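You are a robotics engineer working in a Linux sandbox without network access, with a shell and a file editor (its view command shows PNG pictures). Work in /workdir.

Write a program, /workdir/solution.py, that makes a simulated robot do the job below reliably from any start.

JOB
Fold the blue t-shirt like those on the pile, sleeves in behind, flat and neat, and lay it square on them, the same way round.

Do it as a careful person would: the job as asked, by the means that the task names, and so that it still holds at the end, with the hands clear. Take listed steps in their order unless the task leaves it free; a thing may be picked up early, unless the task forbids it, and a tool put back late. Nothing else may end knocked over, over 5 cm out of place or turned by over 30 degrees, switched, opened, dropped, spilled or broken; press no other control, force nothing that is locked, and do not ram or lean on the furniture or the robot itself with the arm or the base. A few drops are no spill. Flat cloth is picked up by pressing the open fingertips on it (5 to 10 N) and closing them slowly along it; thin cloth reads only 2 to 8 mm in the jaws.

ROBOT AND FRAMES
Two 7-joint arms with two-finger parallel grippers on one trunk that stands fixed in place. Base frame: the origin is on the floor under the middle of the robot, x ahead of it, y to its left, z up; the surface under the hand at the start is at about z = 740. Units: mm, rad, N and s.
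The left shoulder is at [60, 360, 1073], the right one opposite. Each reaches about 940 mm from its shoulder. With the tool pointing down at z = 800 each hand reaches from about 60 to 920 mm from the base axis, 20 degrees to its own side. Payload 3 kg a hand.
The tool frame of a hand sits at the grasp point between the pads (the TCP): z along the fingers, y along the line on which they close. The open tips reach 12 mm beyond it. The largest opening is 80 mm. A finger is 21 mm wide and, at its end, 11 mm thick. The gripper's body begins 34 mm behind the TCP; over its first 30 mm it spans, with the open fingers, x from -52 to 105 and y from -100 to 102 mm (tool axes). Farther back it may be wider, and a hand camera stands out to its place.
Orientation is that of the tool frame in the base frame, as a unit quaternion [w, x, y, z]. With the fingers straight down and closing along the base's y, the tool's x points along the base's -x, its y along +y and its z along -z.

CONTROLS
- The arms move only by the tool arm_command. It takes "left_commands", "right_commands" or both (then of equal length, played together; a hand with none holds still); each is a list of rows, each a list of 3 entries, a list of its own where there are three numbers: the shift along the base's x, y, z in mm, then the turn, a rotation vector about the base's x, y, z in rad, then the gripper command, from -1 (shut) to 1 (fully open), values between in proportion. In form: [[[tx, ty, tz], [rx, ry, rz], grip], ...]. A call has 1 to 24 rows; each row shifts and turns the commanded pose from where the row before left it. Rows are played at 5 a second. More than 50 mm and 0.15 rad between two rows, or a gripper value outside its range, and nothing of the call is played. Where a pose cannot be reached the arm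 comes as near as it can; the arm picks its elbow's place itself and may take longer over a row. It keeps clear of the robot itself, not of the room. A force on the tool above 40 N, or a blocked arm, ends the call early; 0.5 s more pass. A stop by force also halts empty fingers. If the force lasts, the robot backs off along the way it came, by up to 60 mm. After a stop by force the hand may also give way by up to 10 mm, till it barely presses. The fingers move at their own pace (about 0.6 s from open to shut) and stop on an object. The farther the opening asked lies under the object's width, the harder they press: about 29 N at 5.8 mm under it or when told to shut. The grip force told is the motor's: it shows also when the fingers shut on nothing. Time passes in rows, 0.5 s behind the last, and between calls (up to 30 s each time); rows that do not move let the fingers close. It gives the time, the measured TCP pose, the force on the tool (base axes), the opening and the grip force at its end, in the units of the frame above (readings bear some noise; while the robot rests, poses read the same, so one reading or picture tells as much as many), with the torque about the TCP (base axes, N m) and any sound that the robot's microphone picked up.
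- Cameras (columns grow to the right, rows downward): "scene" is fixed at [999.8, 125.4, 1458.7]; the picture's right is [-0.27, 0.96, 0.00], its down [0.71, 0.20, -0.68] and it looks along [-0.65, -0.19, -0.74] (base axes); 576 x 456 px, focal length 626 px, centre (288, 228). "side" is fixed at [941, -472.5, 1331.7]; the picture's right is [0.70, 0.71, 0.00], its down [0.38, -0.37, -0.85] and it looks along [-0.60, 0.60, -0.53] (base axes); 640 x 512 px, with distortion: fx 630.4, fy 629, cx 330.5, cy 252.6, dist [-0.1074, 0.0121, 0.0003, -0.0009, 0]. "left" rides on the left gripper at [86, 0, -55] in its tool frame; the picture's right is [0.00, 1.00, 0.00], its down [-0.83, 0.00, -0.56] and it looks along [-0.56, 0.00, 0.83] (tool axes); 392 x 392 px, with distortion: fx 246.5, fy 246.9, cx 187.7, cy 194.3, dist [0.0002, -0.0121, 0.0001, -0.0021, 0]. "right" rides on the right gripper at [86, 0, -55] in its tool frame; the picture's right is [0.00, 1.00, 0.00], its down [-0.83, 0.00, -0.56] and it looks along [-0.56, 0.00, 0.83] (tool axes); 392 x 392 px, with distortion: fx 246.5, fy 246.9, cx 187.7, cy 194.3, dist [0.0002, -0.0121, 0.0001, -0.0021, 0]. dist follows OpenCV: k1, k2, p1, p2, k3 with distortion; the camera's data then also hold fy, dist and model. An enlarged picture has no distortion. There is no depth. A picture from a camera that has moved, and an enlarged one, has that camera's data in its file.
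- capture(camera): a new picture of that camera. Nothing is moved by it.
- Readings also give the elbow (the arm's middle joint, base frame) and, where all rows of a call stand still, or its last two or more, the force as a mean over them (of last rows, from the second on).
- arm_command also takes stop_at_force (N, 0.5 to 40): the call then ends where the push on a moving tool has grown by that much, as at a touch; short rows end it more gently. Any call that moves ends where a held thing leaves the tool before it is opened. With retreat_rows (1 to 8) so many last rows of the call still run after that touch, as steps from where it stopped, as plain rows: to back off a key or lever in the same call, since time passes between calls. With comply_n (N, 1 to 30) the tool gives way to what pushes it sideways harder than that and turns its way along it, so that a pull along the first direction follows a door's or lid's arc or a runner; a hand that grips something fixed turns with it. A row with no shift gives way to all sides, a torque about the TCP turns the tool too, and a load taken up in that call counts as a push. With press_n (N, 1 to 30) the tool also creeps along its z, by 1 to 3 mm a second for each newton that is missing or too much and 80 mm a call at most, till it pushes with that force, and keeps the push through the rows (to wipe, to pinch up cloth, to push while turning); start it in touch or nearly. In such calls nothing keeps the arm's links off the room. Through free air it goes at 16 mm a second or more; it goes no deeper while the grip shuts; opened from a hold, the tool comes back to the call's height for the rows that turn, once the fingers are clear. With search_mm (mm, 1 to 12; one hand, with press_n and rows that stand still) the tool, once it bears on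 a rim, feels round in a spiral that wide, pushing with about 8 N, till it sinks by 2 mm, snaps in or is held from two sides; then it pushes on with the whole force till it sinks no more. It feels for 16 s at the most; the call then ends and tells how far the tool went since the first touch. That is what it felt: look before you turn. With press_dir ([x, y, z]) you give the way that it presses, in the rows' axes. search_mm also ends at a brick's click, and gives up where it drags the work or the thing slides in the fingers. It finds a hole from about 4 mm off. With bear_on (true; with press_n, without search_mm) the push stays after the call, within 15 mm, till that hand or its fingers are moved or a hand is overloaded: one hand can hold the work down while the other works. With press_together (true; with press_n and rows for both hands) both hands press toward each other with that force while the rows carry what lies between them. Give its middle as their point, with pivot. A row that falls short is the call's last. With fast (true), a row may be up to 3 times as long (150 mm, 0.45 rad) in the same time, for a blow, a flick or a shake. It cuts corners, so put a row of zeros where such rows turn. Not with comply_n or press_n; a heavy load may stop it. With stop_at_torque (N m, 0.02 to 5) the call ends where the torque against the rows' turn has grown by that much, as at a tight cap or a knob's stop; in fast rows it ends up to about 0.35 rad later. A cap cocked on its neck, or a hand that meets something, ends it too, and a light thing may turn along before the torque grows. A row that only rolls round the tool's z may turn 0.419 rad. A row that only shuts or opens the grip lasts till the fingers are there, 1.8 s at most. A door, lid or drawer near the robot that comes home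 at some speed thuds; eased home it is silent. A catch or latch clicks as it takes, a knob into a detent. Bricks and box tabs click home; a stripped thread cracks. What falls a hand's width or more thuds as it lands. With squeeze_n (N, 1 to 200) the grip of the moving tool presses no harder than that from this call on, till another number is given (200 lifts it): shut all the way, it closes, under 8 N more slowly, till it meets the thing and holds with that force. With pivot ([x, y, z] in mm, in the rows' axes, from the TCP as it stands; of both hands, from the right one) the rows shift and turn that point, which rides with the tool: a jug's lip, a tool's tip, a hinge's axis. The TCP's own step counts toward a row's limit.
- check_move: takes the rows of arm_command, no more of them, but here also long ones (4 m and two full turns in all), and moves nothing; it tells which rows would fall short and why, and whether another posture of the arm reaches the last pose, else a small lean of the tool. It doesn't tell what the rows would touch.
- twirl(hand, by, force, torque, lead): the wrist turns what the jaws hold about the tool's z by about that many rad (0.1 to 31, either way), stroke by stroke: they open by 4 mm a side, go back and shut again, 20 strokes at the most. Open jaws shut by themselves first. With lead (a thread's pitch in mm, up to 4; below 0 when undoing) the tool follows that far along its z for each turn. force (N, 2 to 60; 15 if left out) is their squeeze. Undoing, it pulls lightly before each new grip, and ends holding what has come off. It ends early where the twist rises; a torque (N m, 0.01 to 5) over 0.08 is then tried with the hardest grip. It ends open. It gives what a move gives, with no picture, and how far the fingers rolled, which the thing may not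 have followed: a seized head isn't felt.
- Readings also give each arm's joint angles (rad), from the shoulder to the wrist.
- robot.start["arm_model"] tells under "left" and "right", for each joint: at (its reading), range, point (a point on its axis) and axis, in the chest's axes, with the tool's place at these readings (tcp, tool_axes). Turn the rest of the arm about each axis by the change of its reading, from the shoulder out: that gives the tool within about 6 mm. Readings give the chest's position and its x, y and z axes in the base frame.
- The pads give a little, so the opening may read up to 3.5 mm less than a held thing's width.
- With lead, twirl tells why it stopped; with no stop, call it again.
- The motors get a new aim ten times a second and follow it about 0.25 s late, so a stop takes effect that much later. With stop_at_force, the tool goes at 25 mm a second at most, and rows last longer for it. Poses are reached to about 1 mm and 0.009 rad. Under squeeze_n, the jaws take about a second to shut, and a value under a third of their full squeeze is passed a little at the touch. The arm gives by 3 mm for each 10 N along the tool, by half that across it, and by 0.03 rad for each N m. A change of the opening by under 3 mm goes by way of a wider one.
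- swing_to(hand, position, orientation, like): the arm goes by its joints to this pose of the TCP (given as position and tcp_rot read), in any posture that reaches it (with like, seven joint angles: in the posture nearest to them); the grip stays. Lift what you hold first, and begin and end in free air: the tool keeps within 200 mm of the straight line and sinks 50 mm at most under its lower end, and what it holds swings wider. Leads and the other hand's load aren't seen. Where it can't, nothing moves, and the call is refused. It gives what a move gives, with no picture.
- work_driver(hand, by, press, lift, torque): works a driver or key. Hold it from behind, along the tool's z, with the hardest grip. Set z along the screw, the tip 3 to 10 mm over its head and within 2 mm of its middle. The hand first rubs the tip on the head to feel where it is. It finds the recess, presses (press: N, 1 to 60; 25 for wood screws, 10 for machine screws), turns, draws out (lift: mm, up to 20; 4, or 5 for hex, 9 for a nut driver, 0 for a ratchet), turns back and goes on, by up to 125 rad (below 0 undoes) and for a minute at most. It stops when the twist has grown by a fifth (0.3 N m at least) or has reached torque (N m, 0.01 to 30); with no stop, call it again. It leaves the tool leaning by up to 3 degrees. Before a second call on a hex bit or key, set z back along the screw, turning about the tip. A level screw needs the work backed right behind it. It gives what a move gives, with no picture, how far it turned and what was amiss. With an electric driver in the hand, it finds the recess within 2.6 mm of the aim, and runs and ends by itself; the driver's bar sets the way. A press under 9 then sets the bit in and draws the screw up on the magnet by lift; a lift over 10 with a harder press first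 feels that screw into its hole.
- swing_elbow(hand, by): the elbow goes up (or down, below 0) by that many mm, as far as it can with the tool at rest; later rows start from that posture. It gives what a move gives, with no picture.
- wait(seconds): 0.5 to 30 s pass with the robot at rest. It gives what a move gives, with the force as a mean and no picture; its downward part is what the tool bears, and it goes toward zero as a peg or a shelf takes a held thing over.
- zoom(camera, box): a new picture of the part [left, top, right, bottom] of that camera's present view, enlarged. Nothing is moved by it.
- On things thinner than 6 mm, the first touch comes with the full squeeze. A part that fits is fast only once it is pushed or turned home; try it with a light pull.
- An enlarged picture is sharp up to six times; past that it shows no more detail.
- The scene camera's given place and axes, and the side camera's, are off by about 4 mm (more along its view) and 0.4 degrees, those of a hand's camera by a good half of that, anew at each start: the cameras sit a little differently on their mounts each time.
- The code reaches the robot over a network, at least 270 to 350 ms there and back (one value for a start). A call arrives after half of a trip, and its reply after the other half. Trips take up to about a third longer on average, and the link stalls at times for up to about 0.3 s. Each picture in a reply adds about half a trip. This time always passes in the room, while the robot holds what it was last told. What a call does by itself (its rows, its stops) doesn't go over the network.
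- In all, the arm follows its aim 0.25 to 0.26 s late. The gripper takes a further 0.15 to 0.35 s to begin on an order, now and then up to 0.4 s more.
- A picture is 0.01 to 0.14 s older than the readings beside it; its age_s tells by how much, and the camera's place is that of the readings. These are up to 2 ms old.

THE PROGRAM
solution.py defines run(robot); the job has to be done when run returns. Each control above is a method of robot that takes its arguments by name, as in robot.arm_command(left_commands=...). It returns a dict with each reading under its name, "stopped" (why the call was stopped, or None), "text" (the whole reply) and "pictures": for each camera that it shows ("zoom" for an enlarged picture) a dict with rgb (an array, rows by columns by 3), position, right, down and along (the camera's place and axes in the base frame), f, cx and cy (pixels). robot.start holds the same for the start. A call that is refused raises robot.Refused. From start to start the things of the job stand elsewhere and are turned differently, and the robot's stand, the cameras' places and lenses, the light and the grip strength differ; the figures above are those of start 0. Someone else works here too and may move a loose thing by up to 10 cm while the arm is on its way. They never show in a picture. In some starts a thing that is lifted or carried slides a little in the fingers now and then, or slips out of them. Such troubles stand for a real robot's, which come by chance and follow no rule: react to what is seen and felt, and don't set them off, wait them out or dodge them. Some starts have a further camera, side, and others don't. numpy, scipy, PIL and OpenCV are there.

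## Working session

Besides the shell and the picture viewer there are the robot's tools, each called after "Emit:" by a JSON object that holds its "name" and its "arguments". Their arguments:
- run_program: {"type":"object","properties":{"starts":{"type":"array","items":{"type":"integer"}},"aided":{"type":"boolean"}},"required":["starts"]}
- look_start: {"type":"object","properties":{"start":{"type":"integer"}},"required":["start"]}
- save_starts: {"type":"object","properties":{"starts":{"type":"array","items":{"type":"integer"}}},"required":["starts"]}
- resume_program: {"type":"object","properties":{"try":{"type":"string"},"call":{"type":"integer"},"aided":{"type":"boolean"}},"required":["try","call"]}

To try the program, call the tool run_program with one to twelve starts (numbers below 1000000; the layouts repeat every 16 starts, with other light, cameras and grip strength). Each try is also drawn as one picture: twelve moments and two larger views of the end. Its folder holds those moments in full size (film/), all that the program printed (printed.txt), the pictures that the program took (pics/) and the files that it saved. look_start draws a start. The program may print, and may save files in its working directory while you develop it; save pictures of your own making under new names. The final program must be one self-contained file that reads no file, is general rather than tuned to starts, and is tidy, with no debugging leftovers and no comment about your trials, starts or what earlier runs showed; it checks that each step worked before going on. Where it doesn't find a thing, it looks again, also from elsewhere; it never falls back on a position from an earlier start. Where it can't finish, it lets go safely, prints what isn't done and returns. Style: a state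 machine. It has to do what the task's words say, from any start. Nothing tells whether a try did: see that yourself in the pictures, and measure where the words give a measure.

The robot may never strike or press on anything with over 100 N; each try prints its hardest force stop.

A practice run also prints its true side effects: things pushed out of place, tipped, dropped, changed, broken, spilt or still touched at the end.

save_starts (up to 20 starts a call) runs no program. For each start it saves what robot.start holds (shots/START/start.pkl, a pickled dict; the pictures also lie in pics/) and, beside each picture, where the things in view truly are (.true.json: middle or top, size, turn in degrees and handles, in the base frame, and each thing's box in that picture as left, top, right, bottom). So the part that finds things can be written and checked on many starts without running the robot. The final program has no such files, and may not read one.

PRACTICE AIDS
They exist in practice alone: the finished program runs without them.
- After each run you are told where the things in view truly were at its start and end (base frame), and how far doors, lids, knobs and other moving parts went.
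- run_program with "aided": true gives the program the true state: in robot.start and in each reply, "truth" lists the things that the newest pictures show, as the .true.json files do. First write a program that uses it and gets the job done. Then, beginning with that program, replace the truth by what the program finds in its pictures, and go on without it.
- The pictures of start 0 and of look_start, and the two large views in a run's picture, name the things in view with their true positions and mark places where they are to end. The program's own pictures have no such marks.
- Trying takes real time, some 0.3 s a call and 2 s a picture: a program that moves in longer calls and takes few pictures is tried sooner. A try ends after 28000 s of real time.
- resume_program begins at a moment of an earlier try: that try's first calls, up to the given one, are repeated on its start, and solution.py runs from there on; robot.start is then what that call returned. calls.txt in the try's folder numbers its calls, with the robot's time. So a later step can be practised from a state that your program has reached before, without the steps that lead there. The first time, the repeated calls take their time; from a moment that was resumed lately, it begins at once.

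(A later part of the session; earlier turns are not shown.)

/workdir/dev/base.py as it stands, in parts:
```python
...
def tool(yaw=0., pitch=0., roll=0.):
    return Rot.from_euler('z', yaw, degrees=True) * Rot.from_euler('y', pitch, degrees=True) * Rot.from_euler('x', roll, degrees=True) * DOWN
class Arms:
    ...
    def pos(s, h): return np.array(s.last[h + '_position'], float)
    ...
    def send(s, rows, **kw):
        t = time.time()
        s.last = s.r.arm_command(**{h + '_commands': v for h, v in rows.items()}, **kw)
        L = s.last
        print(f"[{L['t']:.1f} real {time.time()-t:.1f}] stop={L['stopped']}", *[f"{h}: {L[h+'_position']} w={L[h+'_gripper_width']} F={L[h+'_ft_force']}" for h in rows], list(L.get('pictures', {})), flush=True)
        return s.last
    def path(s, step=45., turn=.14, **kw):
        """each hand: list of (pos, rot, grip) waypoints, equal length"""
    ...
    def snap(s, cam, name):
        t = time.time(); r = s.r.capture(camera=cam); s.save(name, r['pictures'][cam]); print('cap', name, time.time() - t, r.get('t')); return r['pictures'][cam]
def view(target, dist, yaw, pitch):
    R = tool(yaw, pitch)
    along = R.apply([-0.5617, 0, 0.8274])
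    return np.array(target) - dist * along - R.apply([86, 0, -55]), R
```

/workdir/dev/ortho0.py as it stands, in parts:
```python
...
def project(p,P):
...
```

```bash
cd /workdir; ls -R runs/003_start0 | head -60; cat runs/003_start0/calls.txt; head -c 2500 runs/003_start0/printed.txt; cat > dev/mont.py <<'E'
import sys,cv2,numpy as np,os
out=sys.argv[1]; cols=int(sys.argv[2]); size=int(sys.argv[3]); fs=sys.argv[4:]
ims=[]
for f in fs:
    im=cv2.imread(f); k=size/im.shape[1]
    im=cv2.resize(im,None,fx=k,fy=k,interpolation=cv2.INTER_CUBIC if k>1 else cv2.INTER_AREA)
    cv2.putText(im,os.path.basename(f)[:-4] if len(set(map(os.path.dirname,fs)))==1 else f.split('/')[-2][-12:]+'/'+os.path.basename(f)[:-4],(4,14),0,.5,(0,0,255),1); ims.append(im)
H=max(i.shape[0] for i in ims)
ims=[cv2.copyMakeBorder(i,0,H-i.shape[0],0,max(0,size-i.shape[1]),0)[:,:size] for i in ims]
while len(ims)%cols: ims.append(ims[0]*0)
cv2.imwrite(out,np.vstack([np.hstack(ims[r:r+cols]) for r in range(0,len(ims),cols)]),[cv2.IMWRITE_JPEG_QUALITY,90])
E
R=runs/003_start0; python3 dev/mont.py pics/m.jpg 4 450 $(find $R -name 'heap*.png'|sort) $(find $R -name 'pile*.png'|sort)
```

```text
runs/003_start0:
calls.txt
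cap.pkl
cap.png
film
film.png
heap_a.pkl
heap_a.png
heap_b.pkl
heap_b.png
heap_c.pkl
heap_c.png
heap_top.pkl
heap_top.png
pics
pile_a.pkl
pile_a.png
pile_b.pkl
pile_b.png
pile_c.pkl
pile_c.png
pile_top.pkl
pile_top.png
printed.txt
solution.py

runs/003_start0/film:
00_0s.png
01_0s.png
02_8s.png
03_8s.png
04_8s.png
05_8s.png
06_16s.png
07_16s.png
08_16s.png
09_16s.png
10_20s.png
11_20s.png

runs/003_start0/pics:
000_left.json
000_left.png
000_right.json
000_right.png
000_scene.json
000_scene.png
000_side.json
000_side.png
002_zoom.json
002_zoom.png
003_zoom.json
003_zoom.png
006_zoom.json
006_zoom.png
007_zoom.json
007_zoom.png
009_zoom.json
009_zoom.png
010_zoom.json
1 3.0 s arm_command
2 3.3 s zoom
3 3.8 s zoom
4 7.7 s arm_command
5 8.0 s zoom
6 8.4 s zoom
7 11.8 s arm_command
8 12.1 s zoom
9 12.6 s zoom
10 15.6 s arm_command
11 15.9 s zoom
12 18.8 s arm_command
13 19.1 s zoom
14 19.5 s capture
[{'name': 'blue t-shirt', 'centre': [639.0, -4.0, 762.0], 'corners': [[527.0, -14.0, 755.0], [636.0, -99.0, 756.0], [747.0, 19.0, 750.0], [592.0, 116.0, 745.0]], 'top_z': 805.0}, {'name': 'folded blue t-shirt', 'centre': [638.0, -418.0, 771.0], 'size': [189.0, 229.0, 21.0], 'yaw': -99.0, 'tilt': 0, 'foot_top_z': [761.0, 782.0]}, {'name': 'folded blue t-shirt', 'centre': [647.0, -421.0, 750.0], 'size': [189.0, 229.0, 21.0], 'yaw': -101.0, 'tilt': 0, 'foot_top_z': [738.0, 762.0]}]
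[3.0 real 2.7] stop=None left: [655.3, 1.8, 1000.6] w=80.0 F=[0.0, 0.1, 0.2] right: [660.8, -417.9, 1009.5] w=79.8 F=[0.3, 0.1, 0.2] []
t: 3.0
left_position: [655.3, 1.8, 1000.6]
left_tcp_rot: [-0.254, 0.0, 0.967, 0.001]
left_ft_force: [0.0, 0.1, 0.2]
left_torque: [0.01, 0.01, 0.03]
left_gripper_width: 80.0
left_gripper_force: 0.0
left_joint angles: [0.412, 1.107, 0.182, 0.485, 0.096, 2.004, 0.553]
left_elbow: [346.0, 219.3, 1140.6]
left hand out of reach, approached as far as the arm can: row 6 (row 6: the arm is stretched; short by 6.0 mm and 0.017 rad)
right_position: [660.8, -417.9, 1009.5]
right_tcp_rot: [-0.258, -0.001, 0.966, -0.001]
right_ft_force: [0.3, 0.1, 0.2]
right_torque: [-0.02, 0.01, 0.01]
right_gripper_width: 79.8
right_gripper_force: 0.0
right_joint angles: [-0.026, 0.579, -0.072, 1.356, -0.012, 1.726, -0.099]
right_elbow: [303.1, -374.4, 1292.6]
left joints allow a turn about the tool's z of: [4.363, -1.571]
right joints allow a turn about the tool's z of: [2.269, -3.84]
chest position: [0.2, 0.1, 1072.9]
chest axes: [[1.0, 0.0, 0.0], [0.0, 1.0, 0.0], [0.0, 0.0, 1.0]]
dict_keys(['stopped', 'text', 't', 'left_position', 'left_tcp_rot', 'left_ft_force', 'left_torque', 'left_gripper_width', 'left_gripper_force', 'left_joint angles', 'left_elbow', 'left hand out of reach, approached as far as the arm can', 'right_position', 'right_tcp_rot', 'right_ft_force', 'right_torque', 'right_gripper_width', 'right_gripper_force', 'right_joint angles', 'right_elbow', "left joints allow a turn about the tool's z of", "right joints allow a turn about the tool's z of", 'chest position', 'chest axes', 'truth', 'pictures'])
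[{'name': 'blue t-shirt', 'centre': [639.0, -4.0, 762.0], 'corners': [[527.0, -14.0, 755.0], [636.0, -99.0, 756.0], [747.0, 19.0, 750.0], [592.0, 116.0, 745.0]], 'top_z': 805.0}, {'name': 'folded blue t-shirt', 'centre': [638.0, -418.0, 771.0], 'size': [189.0, 229.0, 21.0], 'yaw': -99.0, 'tilt': 0, 'foot_top_z': [761.0, 782.0]}, {'name': 'folded blue t-shirt', 'ce
```

View /workdir/pics/m.jpg

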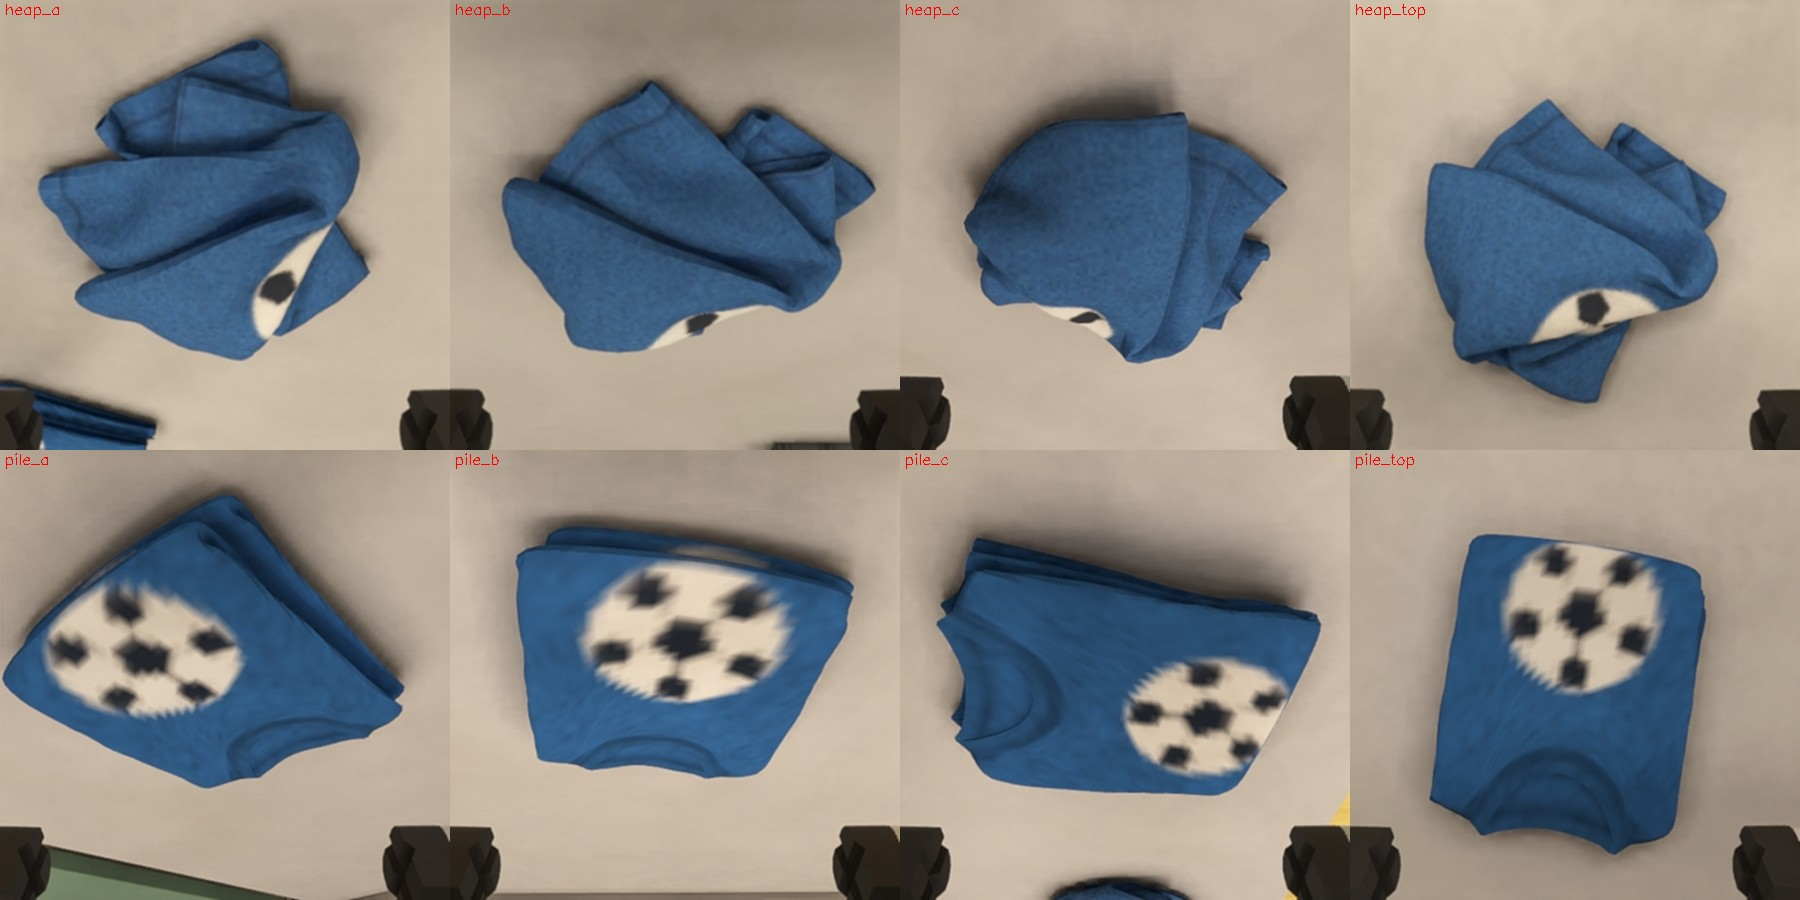

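View /workdir/runs/003_start0/film.png

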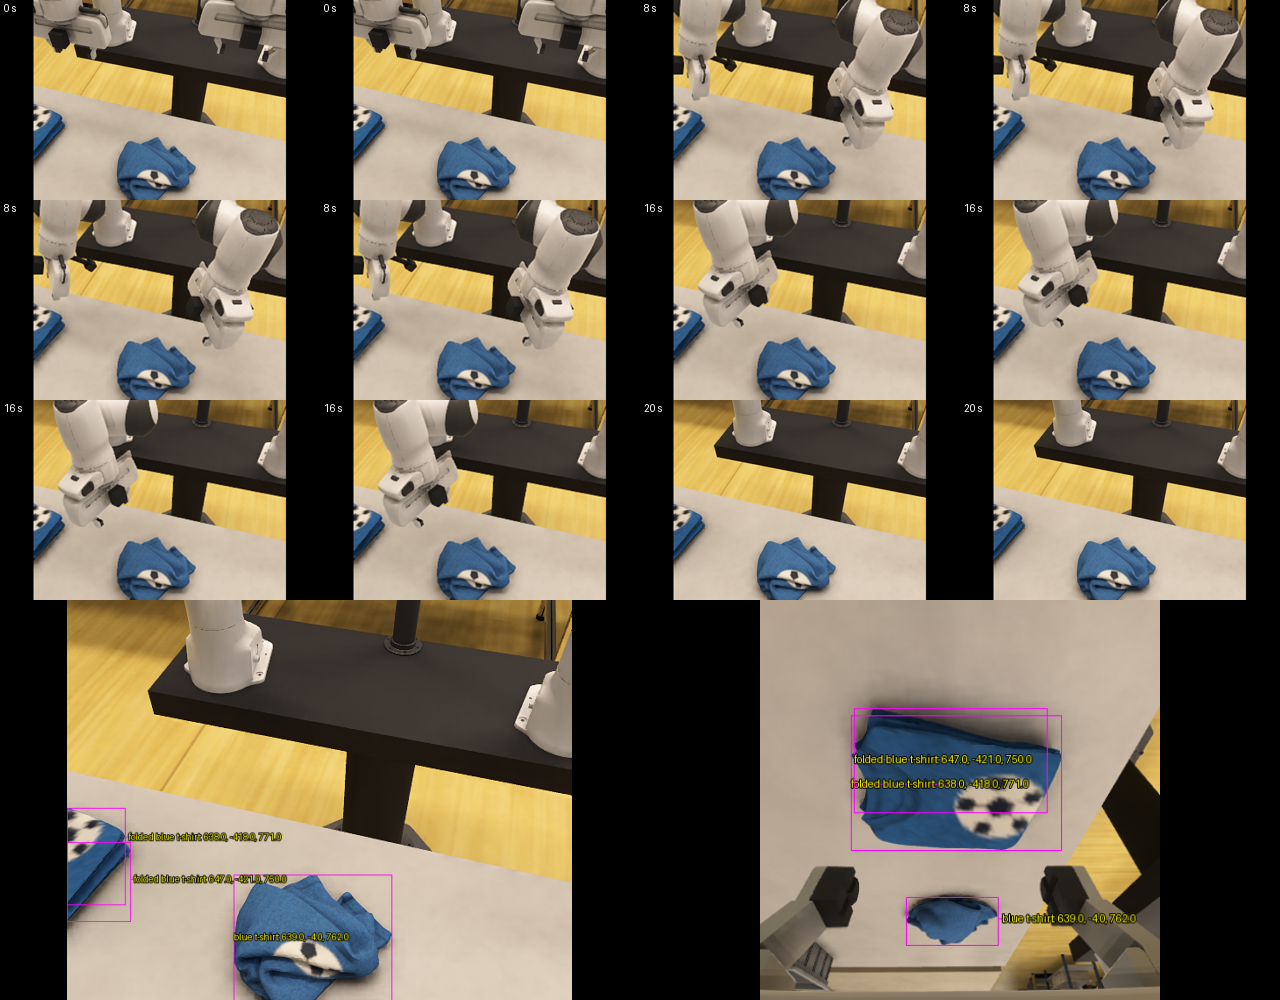

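```bash
cd /workdir; cat >> dev/base.py <<'E'
Z3 = [0., 0., 0.]
def pinch(A, h, xy, yaw, opening=50, z0=770, press=7, pitch=0):
    g = opening / 40 - 1
    R = tool(yaw, pitch)
    A.path(**{h: [([xy[0], xy[1], max(A.pos(h)[2], 850)], R, g), ([xy[0], xy[1], 830], R, g), ([xy[0], xy[1], z0], R, g)]})
    A.send({h: [[Z3, Z3, g]] * 8}, press_n=press, press_dir=[0, 0, -1])
    A.send({h: [[Z3, Z3, float(v)] for v in np.linspace(g, -1, 8)] + [[Z3, Z3, -1.]] * 3}, press_n=press, press_dir=[0, 0, -1])
    A.g[h] = -1.
E
cat > dev/e2.py <<'E'
def run(robot):
    A = Arms(robot)
    A.path(right=[([400, -400, 1050], tool())])
    pinch(A, 'left', [540, -12], 0, 50)
    print(A.last['text'])
    A.snap('left', 'a0'); A.snap('scene', 's0')
    A.path(left=[([540, -12, 900], tool())], right=[view([560, 0, 880], 450, 90, -15)])
    A.snap('right', 'r1'); A.snap('scene', 's1')
    A.path(left=[([600, 0, 1100], tool())])
    A.snap('right', 'r2'); A.snap('scene', 's2')
    A.path(left=[([600, 0, 1380], tool(0,-30))], right=[view([600, 0, 1070], 500, 90, -45)])
    A.snap('right', 'r3'); A.snap('scene', 's3'); A.snap('side', 'd3')
    print(A.last['text'], A.last.get('truth'))
E
cat dev/base.py dev/e2.py > solution.py
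```

```text
(no output)
```

Emit:
{"name": "run_program", "arguments": {"starts": [0], "aided": true}}

```text
start 0: the program ran to its end; ended at 25 s after 16 calls; force stops 0; side effects: returned tee is still touched; picture: runs/004_start0/film.png
truly, at the start (base frame, mm): blue t-shirt middle [639.0, -4.0, 762.0]; folded blue t-shirt middle [638.0, -418.0, 771.0], turned -99.0 degrees; folded blue t-shirt middle [647.0, -421.0, 750.0], turned -101.0 degrees
truly, at the end (base frame, mm): blue t-shirt middle [629.0, 7.0, 1169.0]; folded blue t-shirt middle [638.0, -418.0, 771.0], turned -99.0 degrees; folded blue t-shirt middle [647.0, -421.0, 750.0], turned -101.0 degrees
 1260.8]
right_position: [398.3, -400.3, 1048.1]
right_tcp_rot: [0.0, 0.0, 1.0, 0.0]
right_ft_force: [0.3, -0.3, 0.4]
right_mean force: [-0.03, 0.08, 0.05]
right_torque: [0.02, 0.01, -0.02]
right_gripper_width: 79.8
right_gripper_force: 0.0
right_joint angles: [0.007, -0.639, -0.12, 2.73, -0.082, 1.047, -0.049]
right_elbow: [-61.2, -370.3, 1375.2]
left joints allow a turn about the tool's z of: [4.887, -2.094]
chest position: [0.1, 0.1, 1072.9]
chest axes: [[1.0, 0.0, 0.0001], [0.0, 1.0, 0.0], [-0.0001, 0.0, 1.0]]
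cap a0 3.9295806884765625 None
cap s0 5.859690189361572 None
[17.9 real 27.0] stop=None left: [537.6, -11.0, 895.2] w=4.2 F=[-0.5, 0.7, -0.2] right: [562.0, -241.6, 1144.5] w=79.8 F=[0.3, -0.8, 0.1] []
cap r1 3.515949010848999 None
cap s1 4.657892465591431 None
[20.6 real 12.9] stop=None left: [601.5, 0.1, 1100.6] w=4.2 F=[-1.0, -0.6, -0.8] []
cap r2 2.9405057430267334 None
cap s2 3.6352338790893555 None
[23.8 real 15.1] stop=None left: [598.0, 1.9, 1377.9] w=4.2 F=[0.0, 0.6, 0.0] right: [599.4, -391.9, 1184.6] w=79.8 F=[-0.3, -0.7, -0.4] []
cap r3 3.295032501220703 None
cap s3 3.128979206085205 None
cap d3 3.8971381187438965 None
t: 23.8
left_position: [598.0, 1.9, 1377.9]
left_tcp_rot: [0.26, 0.002, 0.966, 0.0]
left_ft_force: [0.0, 0.6, 0.0]
left_torque: [-0.02, 0.0, 0.01]
left_gripper_width: 4.2
left_gripper_force: 28.7
left_joint angles: [0.466, 0.112, 0.234, 1.293, -0.363, 1.332, 0.702]
left_elbow: [154.7, 292.7, 1376.9]
right_position: [599.4, -391.9, 1184.6]
right_tcp_rot: [-0.272, 0.654, -0.651, -0.274]
right_ft_force: [-0.3, -0.7, -0.4]
right_torque: [-0.01, -0.05, 0.01]
right_gripper_width: 79.8
right_gripper_force: 0.1
right_joint angles: [0.316, 0.045, -0.653, 1.819, 0.761, 1.609, -2.014]
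right_elbow: [149.7, -385.4, 1386.2]
left joints allow a turn about the tool's z of: [4.363, -1.396]
right joints allow a turn about the tool's z of: [4.014, -1.571]
chest position: [0.2, -0.0, 1072.9]
chest axes: [[1.0, 0.0, 0.0], [0.0, 1.0, 0.0001], [0.0, -0.0001, 1.0]] [{'name': 'blue t-shirt', 'centre': [626.0, 9.0, 1170.0], 'corners': [[521.0, 11.0, 1056.0], [653.0, -83.0, 1090.0], [677.0, -2.0, 1069.0], [663.0, 82.0, 1022.0]], 'top_z': 1392.0}, {'name': 'folded blue t-shirt', 'centre': [638.0, -418.0, 771.0], 'size': [189.0, 229.0, 21.0], 'yaw': -99.0, 'tilt': 0, 'foot_top_z': [761.0, 782.0]}, {'name': 'folded blue t-shirt', 'centre': [647.0, -421.0, 750.0], 'size': [189.0, 229.0, 21.0], 'yaw': -101.0, 'tilt': 0, 'foot_top_z': [738.0, 762.0]}]
```

```bash
cd /workdir; R=runs/004_start0; grep real $R/printed.txt; python3 dev/mont.py pics/m.jpg 3 520 $R/{a0,s0,r1,s1,r2,s2,r3,s3,d3}.png
```

```text
[1.7 real 1.2] stop=None right: [398.2, -400.5, 1048.1] w=79.8 F=[-0.1, 0.0, -0.6] []
[5.1 real 3.9] stop=None left: [540.1, -10.0, 770.4] w=50.0 F=[0.0, 0.2, 0.4] []
[7.5 real 14.0] stop=None left: [541.0, -10.2, 754.8] w=49.9 F=[0.3, 0.8, 7.3] []
[13.5 real 43.6] stop=None left: [540.9, -10.5, 754.3] w=4.2 F=[0.6, 0.2, 7.1] []
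[17.9 real 27.0] stop=None left: [537.6, -11.0, 895.2] w=4.2 F=[-0.5, 0.7, -0.2] right: [562.0, -241.6, 1144.5] w=79.8 F=[0.3, -0.8, 0.1] []
[20.6 real 12.9] stop=None left: [601.5, 0.1, 1100.6] w=4.2 F=[-1.0, -0.6, -0.8] []
[23.8 real 15.1] stop=None left: [598.0, 1.9, 1377.9] w=4.2 F=[0.0, 0.6, 0.0] right: [599.4, -391.9, 1184.6] w=79.8 F=[-0.3, -0.7, -0.4] []
```

View /workdir/pics/m.jpg

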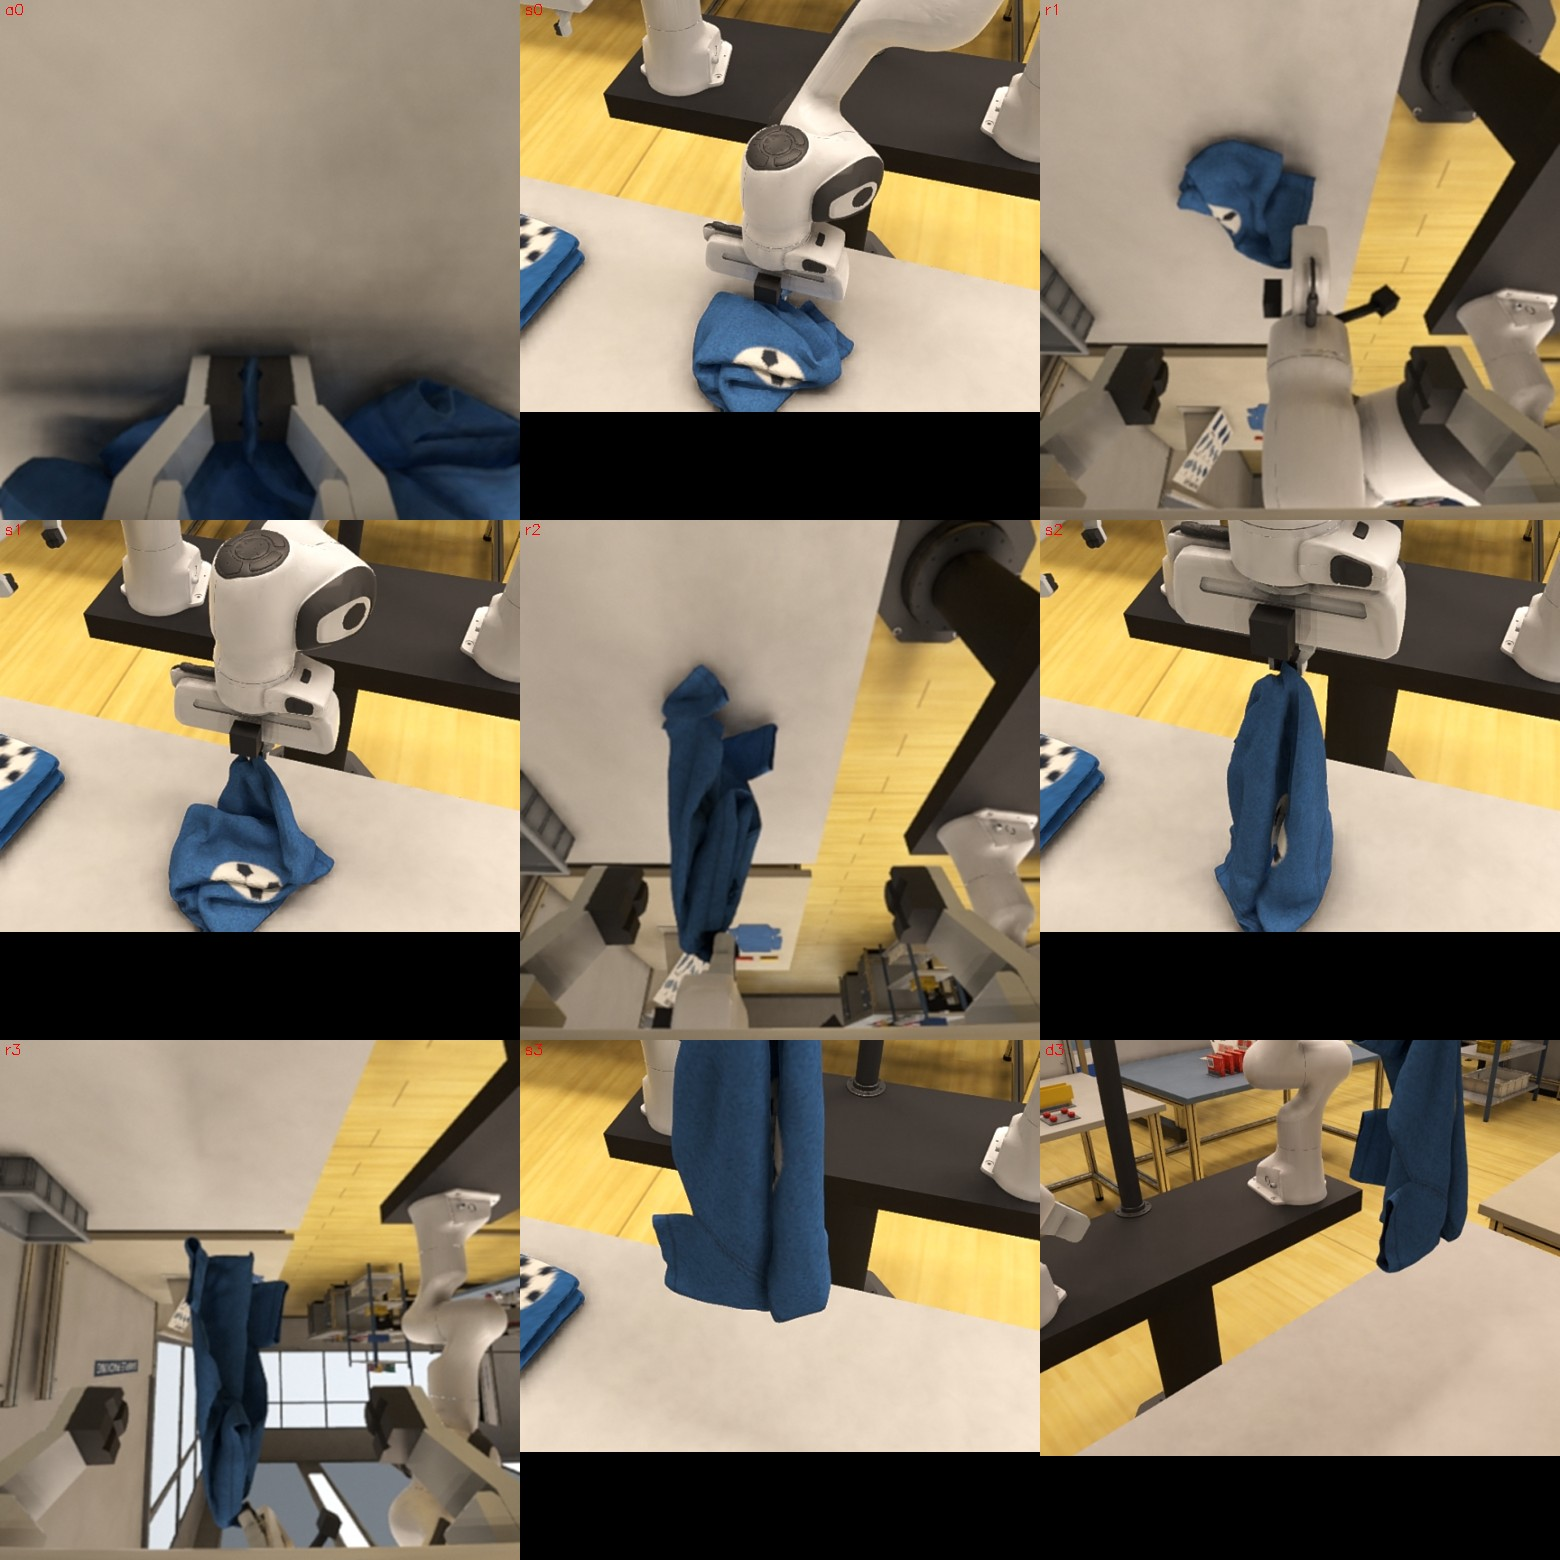

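```bash
cd /workdir; cat >> dev/base.py <<'E'
def campose(c, yaw, pitch):
    R = tool(yaw, pitch)
    return np.array(c, float) - R.apply([86, 0, -55]), R
E
cat > dev/e3.py <<'E'
def run(robot):
    A = Arms(robot)
    print('T0', time.time())
    A.path(left=[campose([400, 250, 1330], 0, 22)], right=[campose([400, -320, 1330], 0, 22)])
    A.snap('left', 'l0'); A.snap('right', 'r0')
    A.path(left=[campose([400, 250, 1330], 0, 2)], right=[campose([400, -320, 1330], 0, 2)])
    A.snap('left', 'l1'); A.snap('right', 'r1')
    pickle.dump(A.last.get('truth'), open('truth.pkl', 'wb'))
    print('T1', time.time())
E
cat dev/base.py dev/e3.py > solution.py
```

```text
(no output)
```

Emit:
{"name": "run_program", "arguments": {"starts": [0,1,2,3,4,5,6,7,8,9,10,11], "aided": true}}

```text
start 0: the program ran to its end; ended at 5 s after 6 calls; force stops 0; side effects: none; picture: runs/005_start0/film.png
truly, at the start (base frame, mm): blue t-shirt middle [639.0, -4.0, 762.0]; folded blue t-shirt middle [638.0, -418.0, 771.0], turned -99.0 degrees; folded blue t-shirt middle [647.0, -421.0, 750.0], turned -101.0 degrees
truly, at the end (base frame, mm): blue t-shirt middle [639.0, -4.0, 762.0]
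T0 1797849211.0158303
[1.9 real 1.4] stop=None left: [458.1, 250.9, 1247.1] w=80.0 F=[-0.1, 0.2, 0.4] right: [459.2, -320.0, 1247.5] w=79.8 F=[0.1, 0.1, 0.1] []
cap l0 1.4793708324432373 None
cap r0 1.313948392868042 None
[4.3 real 1.1] stop=None left: [482.8, 249.9, 1270.2] w=80.0 F=[0.7, 0.1, -0.6] right: [483.7, -319.4, 1272.2] w=79.8 F=[0.3, 0.7, 0.7] []
cap l1 1.3203864097595215 None
cap r1 1.5588555335998535 None
T1 1797849219.18194

start 1: the program ran to its end; ended at 5 s after 6 calls; force stops 0; side effects: none; picture: runs/005_start1/film.png
truly, at the start (base frame, mm): blue t-shirt middle [641.0, -51.0, 762.0]; folded blue t-shirt middle [528.0, -537.0, 771.0], turned -82.0 degrees; folded blue t-shirt middle [539.0, -526.0, 750.0], turned -84.0 degrees
truly, at the end (base frame, mm): blue t-shirt middle [641.0, -51.0, 762.0]
T0 1797849210.9993327
[2.0 real 1.5] stop=None left: [460.5, 248.5, 1245.9] w=79.7 F=[-1.1, 0.1, 0.4] right: [459.1, -319.9, 1245.4] w=80.3 F=[-0.3, 0.3, -0.5] []
cap l0 1.6330900192260742 None
cap r0 1.3306419849395752 None
[4.4 real 1.3] stop=None left: [483.2, 250.6, 1273.3] w=79.7 F=[-0.1, 0.1, -0.5] right: [484.1, -321.2, 1273.0] w=80.3 F=[-0.3, -0.1, -0.9] []
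cap l1 1.3240571022033691 None
cap r1 1.6784019470214844 None
T1 1797849219.8362126

start 2: the program ran to its end; ended at 6 s after 6 calls; force stops 0; side effects: none; picture: runs/005_start2/film.png
truly, at the start (base frame, mm): blue t-shirt middle [655.0, 26.0, 762.0]; folded blue t-shirt middle [634.0, -333.0, 771.0], turned -112.0 degrees; folded blue t-shirt middle [643.0, -329.0, 750.0], turned -115.0 degrees
truly, at the end (base frame, mm): blue t-shirt middle [655.0, 26.0, 762.0]
T0 1797849211.021489
[2.0 real 1.6] stop=None left: [459.3, 248.8, 1247.2] w=79.7 F=[0.8, 0.0, -0.4] right: [458.3, -316.2, 1244.7] w=80.0 F=[-0.3, -0.2, -0.6] []
cap l0 1.6027717590332031 None
cap r0 1.6828980445861816 None
[4.6 real 1.1] stop=None left: [484.4, 250.4, 1271.9] w=79.7 F=[0.1, -0.5, 0.4] right: [484.7, -323.4, 1274.3] w=80.0 F=[0.2, 0.4, -0.6] []
cap l1 1.3507916927337646 None
cap r1 1.4943222999572754 None
T1 1797849219.891847

start 3: the program ran to its end; ended at 6 s after 6 calls; force stops 0; side effects: none; picture: runs/005_start3/film.png
truly, at the start (base frame, mm): blue t-shirt middle [477.0, -76.0, 762.0]; folded blue t-shirt middle [442.0, -407.0, 771.0], turned -95.0 degrees; folded blue t-shirt middle [452.0, -409.0, 750.0], turned -97.0 degrees
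truly, at the end (base frame, mm): blue t-shirt middle [477.0, -76.0, 762.0]
T0 1797849251.436142
[1.8 real 1.0] stop=None left: [459.6, 250.1, 1247.0] w=79.9 F=[0.2, -0.4, 0.8] right: [459.4, -319.5, 1246.8] w=79.9 F=[-0.2, 1.0, 0.2] []
cap l0 1.4152851104736328 None
cap r0 1.49000883102417 None
[4.4 real 1.0] stop=None left: [483.2, 249.5, 1271.5] w=79.9 F=[0.0, 1.0, -0.1] right: [484.2, -320.1, 1272.1] w=79.9 F=[1.2, -0.7, -0.6] []
cap l1 1.3027865886688232 None
cap r1 1.3986234664916992 None
T1 1797849259.036895

start 4: the program ran to its end; ended at 6 s after 6 calls; force stops 0; side effects: none; picture: runs/005_start4/film.png
truly, at the start (base frame, mm): blue t-shirt middle [582.0, -12.0, 762.0]; folded blue t-shirt middle [650.0, -462.0, 771.0], turned -79.0 degrees; folded blue t-shirt middle [661.0, -450.0, 750.0], turned -82.0 degrees
truly, at the end (base frame, mm): blue t-shirt middle [582.0, -12.0, 762.0]
T0 1797849230.3710022
[1.9 real 1.1] stop=None left: [460.7, 250.2, 1247.4] w=80.2 F=[-0.5, 0.3, -1.2] right: [458.1, -319.0, 1244.9] w=79.9 F=[0.1, 0.1, -1.0] []
cap l0 1.4482808113098145 None
cap r0 1.2367265224456787 None
[4.5 real 1.2] stop=None left: [483.5, 250.1, 1272.2] w=80.2 F=[-0.5, 0.9, -0.3] right: [485.2, -320.4, 1272.3] w=79.9 F=[1.0, -1.2, -0.5] []
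cap l1 1.4778270721435547 None
cap r1 1.9601716995239258 None
T1 1797849238.772134

start 5: the program ran to its end; ended at 6 s after 6 calls; force stops 0; side effects: none; picture: runs/005_start5/film.png
truly, at the start (base frame, mm): blue t-shirt middle [613.0, 49.0, 762.0]; folded blue t-shirt middle [557.0, -387.0, 771.0], turned -66.0 degrees; folded blue t-shirt middle [565.0, -380.0, 750.0], turned -69.0 degrees
truly, at the end (base frame, mm): blue t-shirt middle [613.0, 49.0, 762.0]
T0 1797849231.8087883
[2.1 real 1.5] stop=None left: [458.8, 249.8, 1246.1] w=79.9 F=[-0.5, -0.1, -0.6] right: [460.5, -319.0, 1243.3] w=79.9 F=[0.2, -0.2, -0.4] []
cap l0 1.4615592956542969 None
cap r0 1.2723174095153809 None
[4.6 real 1.1] stop=None left: [483.6, 249.6, 1272.7] w=79.9 F=[0.2, 0.4, 0.5] right: [484.1, -320.9, 1274.6] w=79.9 F=[0.7, -0.8, -0.5] []
cap l1 1.4452009201049805 None
cap r1 1.4192333221435547 None
T1 1797849239.9898202

start 6: the program ran to its end; ended at 6 s after 6 calls; force stops 0; side effects: none; picture: runs/005_start6/film.png
truly, at the start (base frame, mm): blue t-shirt middle [545.0, -1.0, 762.0]; folded blue t-shirt middle [531.0, -309.0, 771.0], turned -100.0 degrees; folded blue t-shirt middle [540.0, -311.0, 750.0], turned -103.0 degrees
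truly, at the end (base frame, mm): blue t-shirt middle [545.0, -1.0, 762.0]
T0 1797849252.5767624
[2.3 real 1.2] stop=None left: [461.4, 252.1, 1246.0] w=80.1 F=[0.9, -0.2, 0.5] right: [458.7, -320.4, 1245.8] w=80.1 F=[0.3, 0.1, -0.4] []
cap l0 1.4534306526184082 None
cap r0 1.268935203552246 None
[4.8 real 1.0] stop=None left: [483.1, 247.7, 1270.5] w=80.1 F=[-0.4, 0.6, -0.5] right: [484.1, -319.4, 1272.9] w=80.1 F=[0.4, 0.3, 0.2] []
cap l1 1.168654441833496 None
cap r1 0.8721253871917725 None
T1 1797849259.4732742

start 7: the program ran to its end; ended at 6 s after 6 calls; force stops 0; side effects: none; picture: runs/005_start7/film.png
truly, at the start (base frame, mm): blue t-shirt middle [519.0, 36.0, 762.0]; folded blue t-shirt middle [420.0, -481.0, 771.0], turned -99.0 degrees; folded blue t-shirt middle [430.0, -485.0, 750.0], turned -102.0 degrees; grey returns bin middle [940.0, 320.0, 787.0], turned -2.0 degrees
truly, at the end (base frame, mm): blue t-shirt middle [519.0, 36.0, 762.0]
T0 1797849248.146378
[2.0 real 1.2] stop=None left: [462.3, 248.6, 1244.3] w=79.7 F=[0.8, -0.9, 0.6] right: [460.4, -324.3, 1244.8] w=80.0 F=[-0.9, 0.4, 0.1] []
cap l0 1.3382704257965088 None
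cap r0 1.0827395915985107 None
[4.5 real 0.9] stop=None left: [482.8, 250.4, 1273.6] w=79.7 F=[-0.4, 0.0, 1.3] right: [482.9, -316.7, 1274.7] w=80.0 F=[0.4, -0.2, -0.1] []
cap l1 1.184485912322998 None
cap r1 1.4472436904907227 None
T1 1797849255.25416

start 8: the program ran to its end; ended at 7 s after 6 calls; force stops 0; side effects: none; picture: runs/005_start8/film.png
truly, at the start (base frame, mm): blue t-shirt middle [600.0, -12.0, 762.0]; folded blue t-shirt middle [691.0, -393.0, 771.0], turned -71.0 degrees; folded blue t-shirt middle [700.0, -383.0, 750.0], turned -74.0 degrees
truly, at the end (base frame, mm): blue t-shirt middle [600.0, -12.0, 762.0]
T0 1797849231.6743598
[2.3 real 1.5] stop=None left: [459.4, 250.4, 1246.3] w=80.1 F=[1.4, -1.1, -0.5] right: [459.8, -320.1, 1246.3] w=79.9 F=[0.3, -0.3, 0.6] []
cap l0 1.5397217273712158 None
cap r0 1.4793918132781982 None
[5.5 real 1.4] stop=None left: [483.0, 249.6, 1272.6] w=80.1 F=[0.9, 0.1, 0.7] right: [483.4, -320.5, 1272.7] w=79.9 F=[0.5, -1.2, 0.6] []
cap l1 1.7146637439727783 None
cap r1 1.2836685180664062 None
T1 1797849240.5454774

start 9: the program ran to its end; ended at 7 s after 6 calls; force stops 0; side effects: none; picture: runs/005_start9/film.png
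truly, at the start (base frame, mm): blue t-shirt middle [489.0, -112.0, 762.0]; folded blue t-shirt middle [536.0, -556.0, 771.0], turned -73.0 degrees; folded blue t-shirt middle [545.0, -545.0, 750.0], turned -76.0 degrees
truly, at the end (base frame, mm): blue t-shirt middle [489.0, -112.0, 762.0]
T0 1797849211.0075405
[2.9 real 2.1] stop=None left: [459.6, 248.6, 1247.1] w=80.3 F=[0.3, 0.4, 0.1] right: [459.2, -321.8, 1246.3] w=80.0 F=[0.7, 0.2, -0.5] []
cap l0 1.449155330657959 None
cap r0 1.401710033416748 None
[5.3 real 1.2] stop=None left: [484.2, 250.3, 1271.0] w=80.3 F=[-0.3, 0.2, -0.7] right: [483.8, -319.9, 1272.1] w=80.0 F=[0.6, 0.6, -0.6] []
cap l1 1.5976250171661377 None
cap r1 1.384054183959961 None
T1 1797849220.1496394

start 10: the program ran to its end; ended at 6 s after 6 calls; force stops 0; side effects: none; picture: runs/005_start10/film.png
truly, at the start (base frame, mm): blue t-shirt middle [495.0, -181.0, 762.0]; folded blue t-shirt middle [456.0, -452.0, 771.0], turned -107.0 degrees; folded blue t-shirt middle [465.0, -451.0, 750.0], turned -110.0 degrees; grey returns bin middle [940.0, 170.0, 787.0], turned -2.0 degrees
truly, at the end (base frame, mm): blue t-shirt middle [495.0, -181.0, 762.0]
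T0 1797849231.990702
[2.4 real 1.3] stop=None left: [458.0, 249.8, 1246.4] w=80.0 F=[-0.4, 0.0, -0.1] right: [458.8, -320.1, 1246.7] w=80.2 F=[-0.8, -0.8, -0.7] []
cap l0 1.5267207622528076 None
cap r0 2.0385468006134033 None
[5.0 real 1.2] stop=None left: [484.6, 249.8, 1270.8] w=80.0 F=[-0.3, -0.8, 0.0] right: [485.2, -320.1, 1271.1] w=80.2 F=[0.5, -0.8, -0.2] []
cap l1 1.3702027797698975 None
cap r1 1.379974365234375 None
T1 1797849240.7633803

start 11: the program ran to its end; ended at 5 s after 6 calls; force stops 0; side effects: none; picture: runs/005_start11/film.png
truly, at the start (base frame, mm): blue t-shirt middle [535.0, -75.0, 762.0]; folded blue t-shirt middle [400.0, -426.0, 771.0], turned -98.0 degrees; folded blue t-shirt middle [410.0, -430.0, 750.0], turned -100.0 degrees
truly, at the end (base frame, mm): blue t-shirt middle [535.0, -75.0, 762.0]
T0 1797849251.600236
[1.6 real 0.9] stop=None left: [457.8, 250.4, 1247.1] w=79.9 F=[0.0, -0.7, -0.4] right: [457.1, -320.1, 1247.8] w=80.2 F=[0.5, -0.2, -0.2] []
cap l0 1.3683862686157227 None
cap r0 1.4359557628631592 None
[4.2 real 1.1] stop=None left: [485.2, 249.4, 1272.3] w=79.9 F=[-0.7, -0.4, -0.4] right: [485.7, -320.6, 1270.9] w=80.2 F=[-0.9, -1.3, 0.2] []
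cap l1 1.2702627182006836 None
cap r1 1.2224514484405518 None
T1 1797849258.9132998
```

Emit:
{"name": "run_program", "arguments": {"starts": [12,13,14,15], "aided": true}}

```text
start 12: the program ran to its end; ended at 6 s after 6 calls; force stops 0; side effects: none; picture: runs/006_start12/film.png
truly, at the start (base frame, mm): blue t-shirt middle [602.0, -151.0, 762.0]; folded blue t-shirt middle [642.0, -536.0, 771.0], turned -88.0 degrees; folded blue t-shirt middle [652.0, -531.0, 750.0], turned -90.0 degrees
truly, at the end (base frame, mm): blue t-shirt middle [602.0, -151.0, 762.0]
T0 1797849285.2381556
[2.1 real 1.2] stop=None left: [459.8, 251.5, 1249.8] w=79.9 F=[-0.5, 0.1, -0.2] right: [458.1, -320.2, 1246.4] w=79.9 F=[-0.2, 0.2, 0.0] []
cap l0 1.2442467212677002 None
cap r0 1.051569938659668 None
[4.9 real 1.0] stop=None left: [482.9, 247.2, 1270.2] w=79.9 F=[0.3, 0.1, -1.4] right: [484.9, -321.0, 1273.8] w=79.9 F=[1.0, -0.4, -0.7] []
cap l1 1.1518909931182861 None
cap r1 1.093369722366333 None
T1 1797849291.9115684

start 13: the program ran to its end; ended at 7 s after 6 calls; force stops 0; side effects: none; picture: runs/006_start13/film.png
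truly, at the start (base frame, mm): blue t-shirt middle [696.0, -36.0, 762.0]; folded blue t-shirt middle [608.0, -470.0, 771.0], turned -83.0 degrees; folded blue t-shirt middle [620.0, -461.0, 750.0], turned -86.0 degrees
truly, at the end (base frame, mm): blue t-shirt middle [696.0, -36.0, 762.0]
T0 1797849286.0036385
[2.2 real 1.2] stop=None left: [458.5, 250.0, 1247.7] w=80.1 F=[0.2, 1.0, -0.3] right: [458.2, -321.4, 1246.5] w=80.3 F=[-0.4, 0.4, -0.8] []
cap l0 1.3637933731079102 None
cap r0 1.137082576751709 None
[5.6 real 1.2] stop=None left: [483.9, 249.8, 1271.8] w=80.1 F=[0.1, 0.9, 0.1] right: [484.9, -319.4, 1271.7] w=80.3 F=[1.3, 0.4, -0.4] []
cap l1 1.355987787246704 None
cap r1 1.3421647548675537 None
T1 1797849293.5537434

start 14: the program ran to its end; ended at 5 s after 6 calls; force stops 0; side effects: none; picture: runs/006_start14/film.png
truly, at the start (base frame, mm): blue t-shirt middle [510.0, -41.0, 762.0]; folded blue t-shirt middle [505.0, -407.0, 771.0], turned -99.0 degrees; folded blue t-shirt middle [515.0, -411.0, 750.0], turned -101.0 degrees; grey returns bin middle [940.0, 220.0, 787.0], turned -2.0 degrees
truly, at the end (base frame, mm): blue t-shirt middle [510.0, -41.0, 762.0]
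T0 1797849285.579924
[1.9 real 1.1] stop=None left: [458.3, 253.7, 1248.0] w=80.0 F=[-0.6, -0.3, -0.3] right: [461.0, -319.1, 1248.1] w=80.0 F=[-1.1, -0.2, 0.7] []
cap l0 1.2009093761444092 None
cap r0 1.1120433807373047 None
[4.3 real 0.9] stop=None left: [483.9, 246.5, 1270.8] w=80.0 F=[-1.0, -0.6, -0.1] right: [482.9, -321.1, 1271.9] w=80.0 F=[0.2, 0.4, -0.3] []
cap l1 1.115715503692627 None
cap r1 1.1804370880126953 None
T1 1797849292.1147559

start 15: the program ran to its end; ended at 6 s after 6 calls; force stops 0; side effects: none; picture: runs/006_start15/film.png
truly, at the start (base frame, mm): blue t-shirt middle [563.0, 96.0, 762.0]; folded blue t-shirt middle [538.0, -277.0, 771.0], turned -101.0 degrees; folded blue t-shirt middle [548.0, -280.0, 750.0], turned -103.0 degrees
truly, at the end (base frame, mm): blue t-shirt middle [563.0, 96.0, 762.0]
T0 1797849285.751749
[2.2 real 1.3] stop=None left: [458.8, 248.7, 1246.8] w=80.1 F=[0.9, 0.5, 0.1] right: [458.9, -321.0, 1246.7] w=80.3 F=[0.7, -0.3, -0.7] []
cap l0 1.3445804119110107 None
cap r0 1.1089844703674316 None
[4.6 real 0.8] stop=None left: [484.3, 250.5, 1270.8] w=80.1 F=[0.7, 0.6, 0.0] right: [485.0, -320.5, 1272.1] w=80.3 F=[-0.2, -0.7, 0.4] []
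cap l1 1.131910800933838 None
cap r1 1.066457986831665 None
T1 1797849292.5469842
```

```bash
cd /workdir; grep -H '^T[01]' runs/*/printed.txt
```

```text
runs/005_start0/printed.txt:T0 1797849211.0158303
runs/005_start0/printed.txt:T1 1797849219.18194
runs/005_start1/printed.txt:T0 1797849210.9993327
runs/005_start1/printed.txt:T1 1797849219.8362126
runs/005_start10/printed.txt:T0 1797849231.990702
runs/005_start10/printed.txt:T1 1797849240.7633803
runs/005_start11/printed.txt:T0 1797849251.600236
runs/005_start11/printed.txt:T1 1797849258.9132998
runs/005_start2/printed.txt:T0 1797849211.021489
runs/005_start2/printed.txt:T1 1797849219.891847
runs/005_start3/printed.txt:T0 1797849251.436142
runs/005_start3/printed.txt:T1 1797849259.036895
runs/005_start4/printed.txt:T0 1797849230.3710022
runs/005_start4/printed.txt:T1 1797849238.772134
runs/005_start5/printed.txt:T0 1797849231.8087883
runs/005_start5/printed.txt:T1 1797849239.9898202
runs/005_start6/printed.txt:T0 1797849252.5767624
runs/005_start6/printed.txt:T1 1797849259.4732742
runs/005_start7/printed.txt:T0 1797849248.146378
runs/005_start7/printed.txt:T1 1797849255.25416
runs/005_start8/printed.txt:T0 1797849231.6743598
runs/005_start8/printed.txt:T1 1797849240.5454774
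runs/005_start9/printed.txt:T0 1797849211.0075405
runs/005_start9/printed.txt:T1 1797849220.1496394
runs/006_start12/printed.txt:T0 1797849285.2381556
runs/006_start12/printed.txt:T1 1797849291.9115684
runs/006_start13/printed.txt:T0 1797849286.0036385
runs/006_start13/printed.txt:T1 1797849293.5537434
runs/006_start14/printed.txt:T0 1797849285.579924
runs/006_start14/printed.txt:T1 1797849292.1147559
runs/006_start15/printed.txt:T0 1797849285.751749
runs/006_start15/printed.txt:T1 1797849292.5469842
```

```bash
cd /workdir; cat > dev/ortho1.py <<'E'
import pickle,numpy as np,cv2,glob
exec(open('dev/ortho0.py').read().split('X,Y=')[0])
X,Y=np.meshgrid(np.arange(1300,100,-4.),np.arange(750,-950,-4.),indexing='ij')
P=np.stack([X,Y,X*0+740],-1)
ims=[]
for i in range(16):
    R=glob.glob(f'runs/00[56]_start{i}')[0]
    out=np.zeros(X.shape+(3,),np.uint8)
    for n in ['l1','r1','l0','r0']:
        p=pickle.load(open(f'{R}/{n}.pkl','rb'))
        u,v=project(p,P)
        im=cv2.remap(p['rgb'][:,:,::-1].copy(),u.astype('f'),v.astype('f'),cv2.INTER_LINEAR)
        ok=(u>0)&(u<391)&(v>0)&((v<250)|((v<380)&(u>110)&(u<265)))&((Y>-35)==(n[0]=='l'))
        out[ok]=im[ok]
    for x in range(200,1300,200): cv2.line(out,(0,(1300-x)//4),(9,(1300-x)//4),(0,0,255)); cv2.putText(out,str(x),(0,(1300-x)//4),0,.3,(0,255,0))
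    for y in range(-800,750,200): cv2.line(out,((750-y)//4,290),((750-y)//4,299),(0,0,255));cv2.putText(out,str(y),((750-y)//4,296),0,.3,(0,255,0))
    cv2.putText(out,str(i),(30,20),0,.6,(0,0,255),2)
    ims.append(out)
cv2.imwrite('pics/m.jpg',np.vstack([np.hstack(ims[r*4:r*4+4]) for r in range(4)]))
E
python3 dev/ortho1.py
```

```text
(no output)
```

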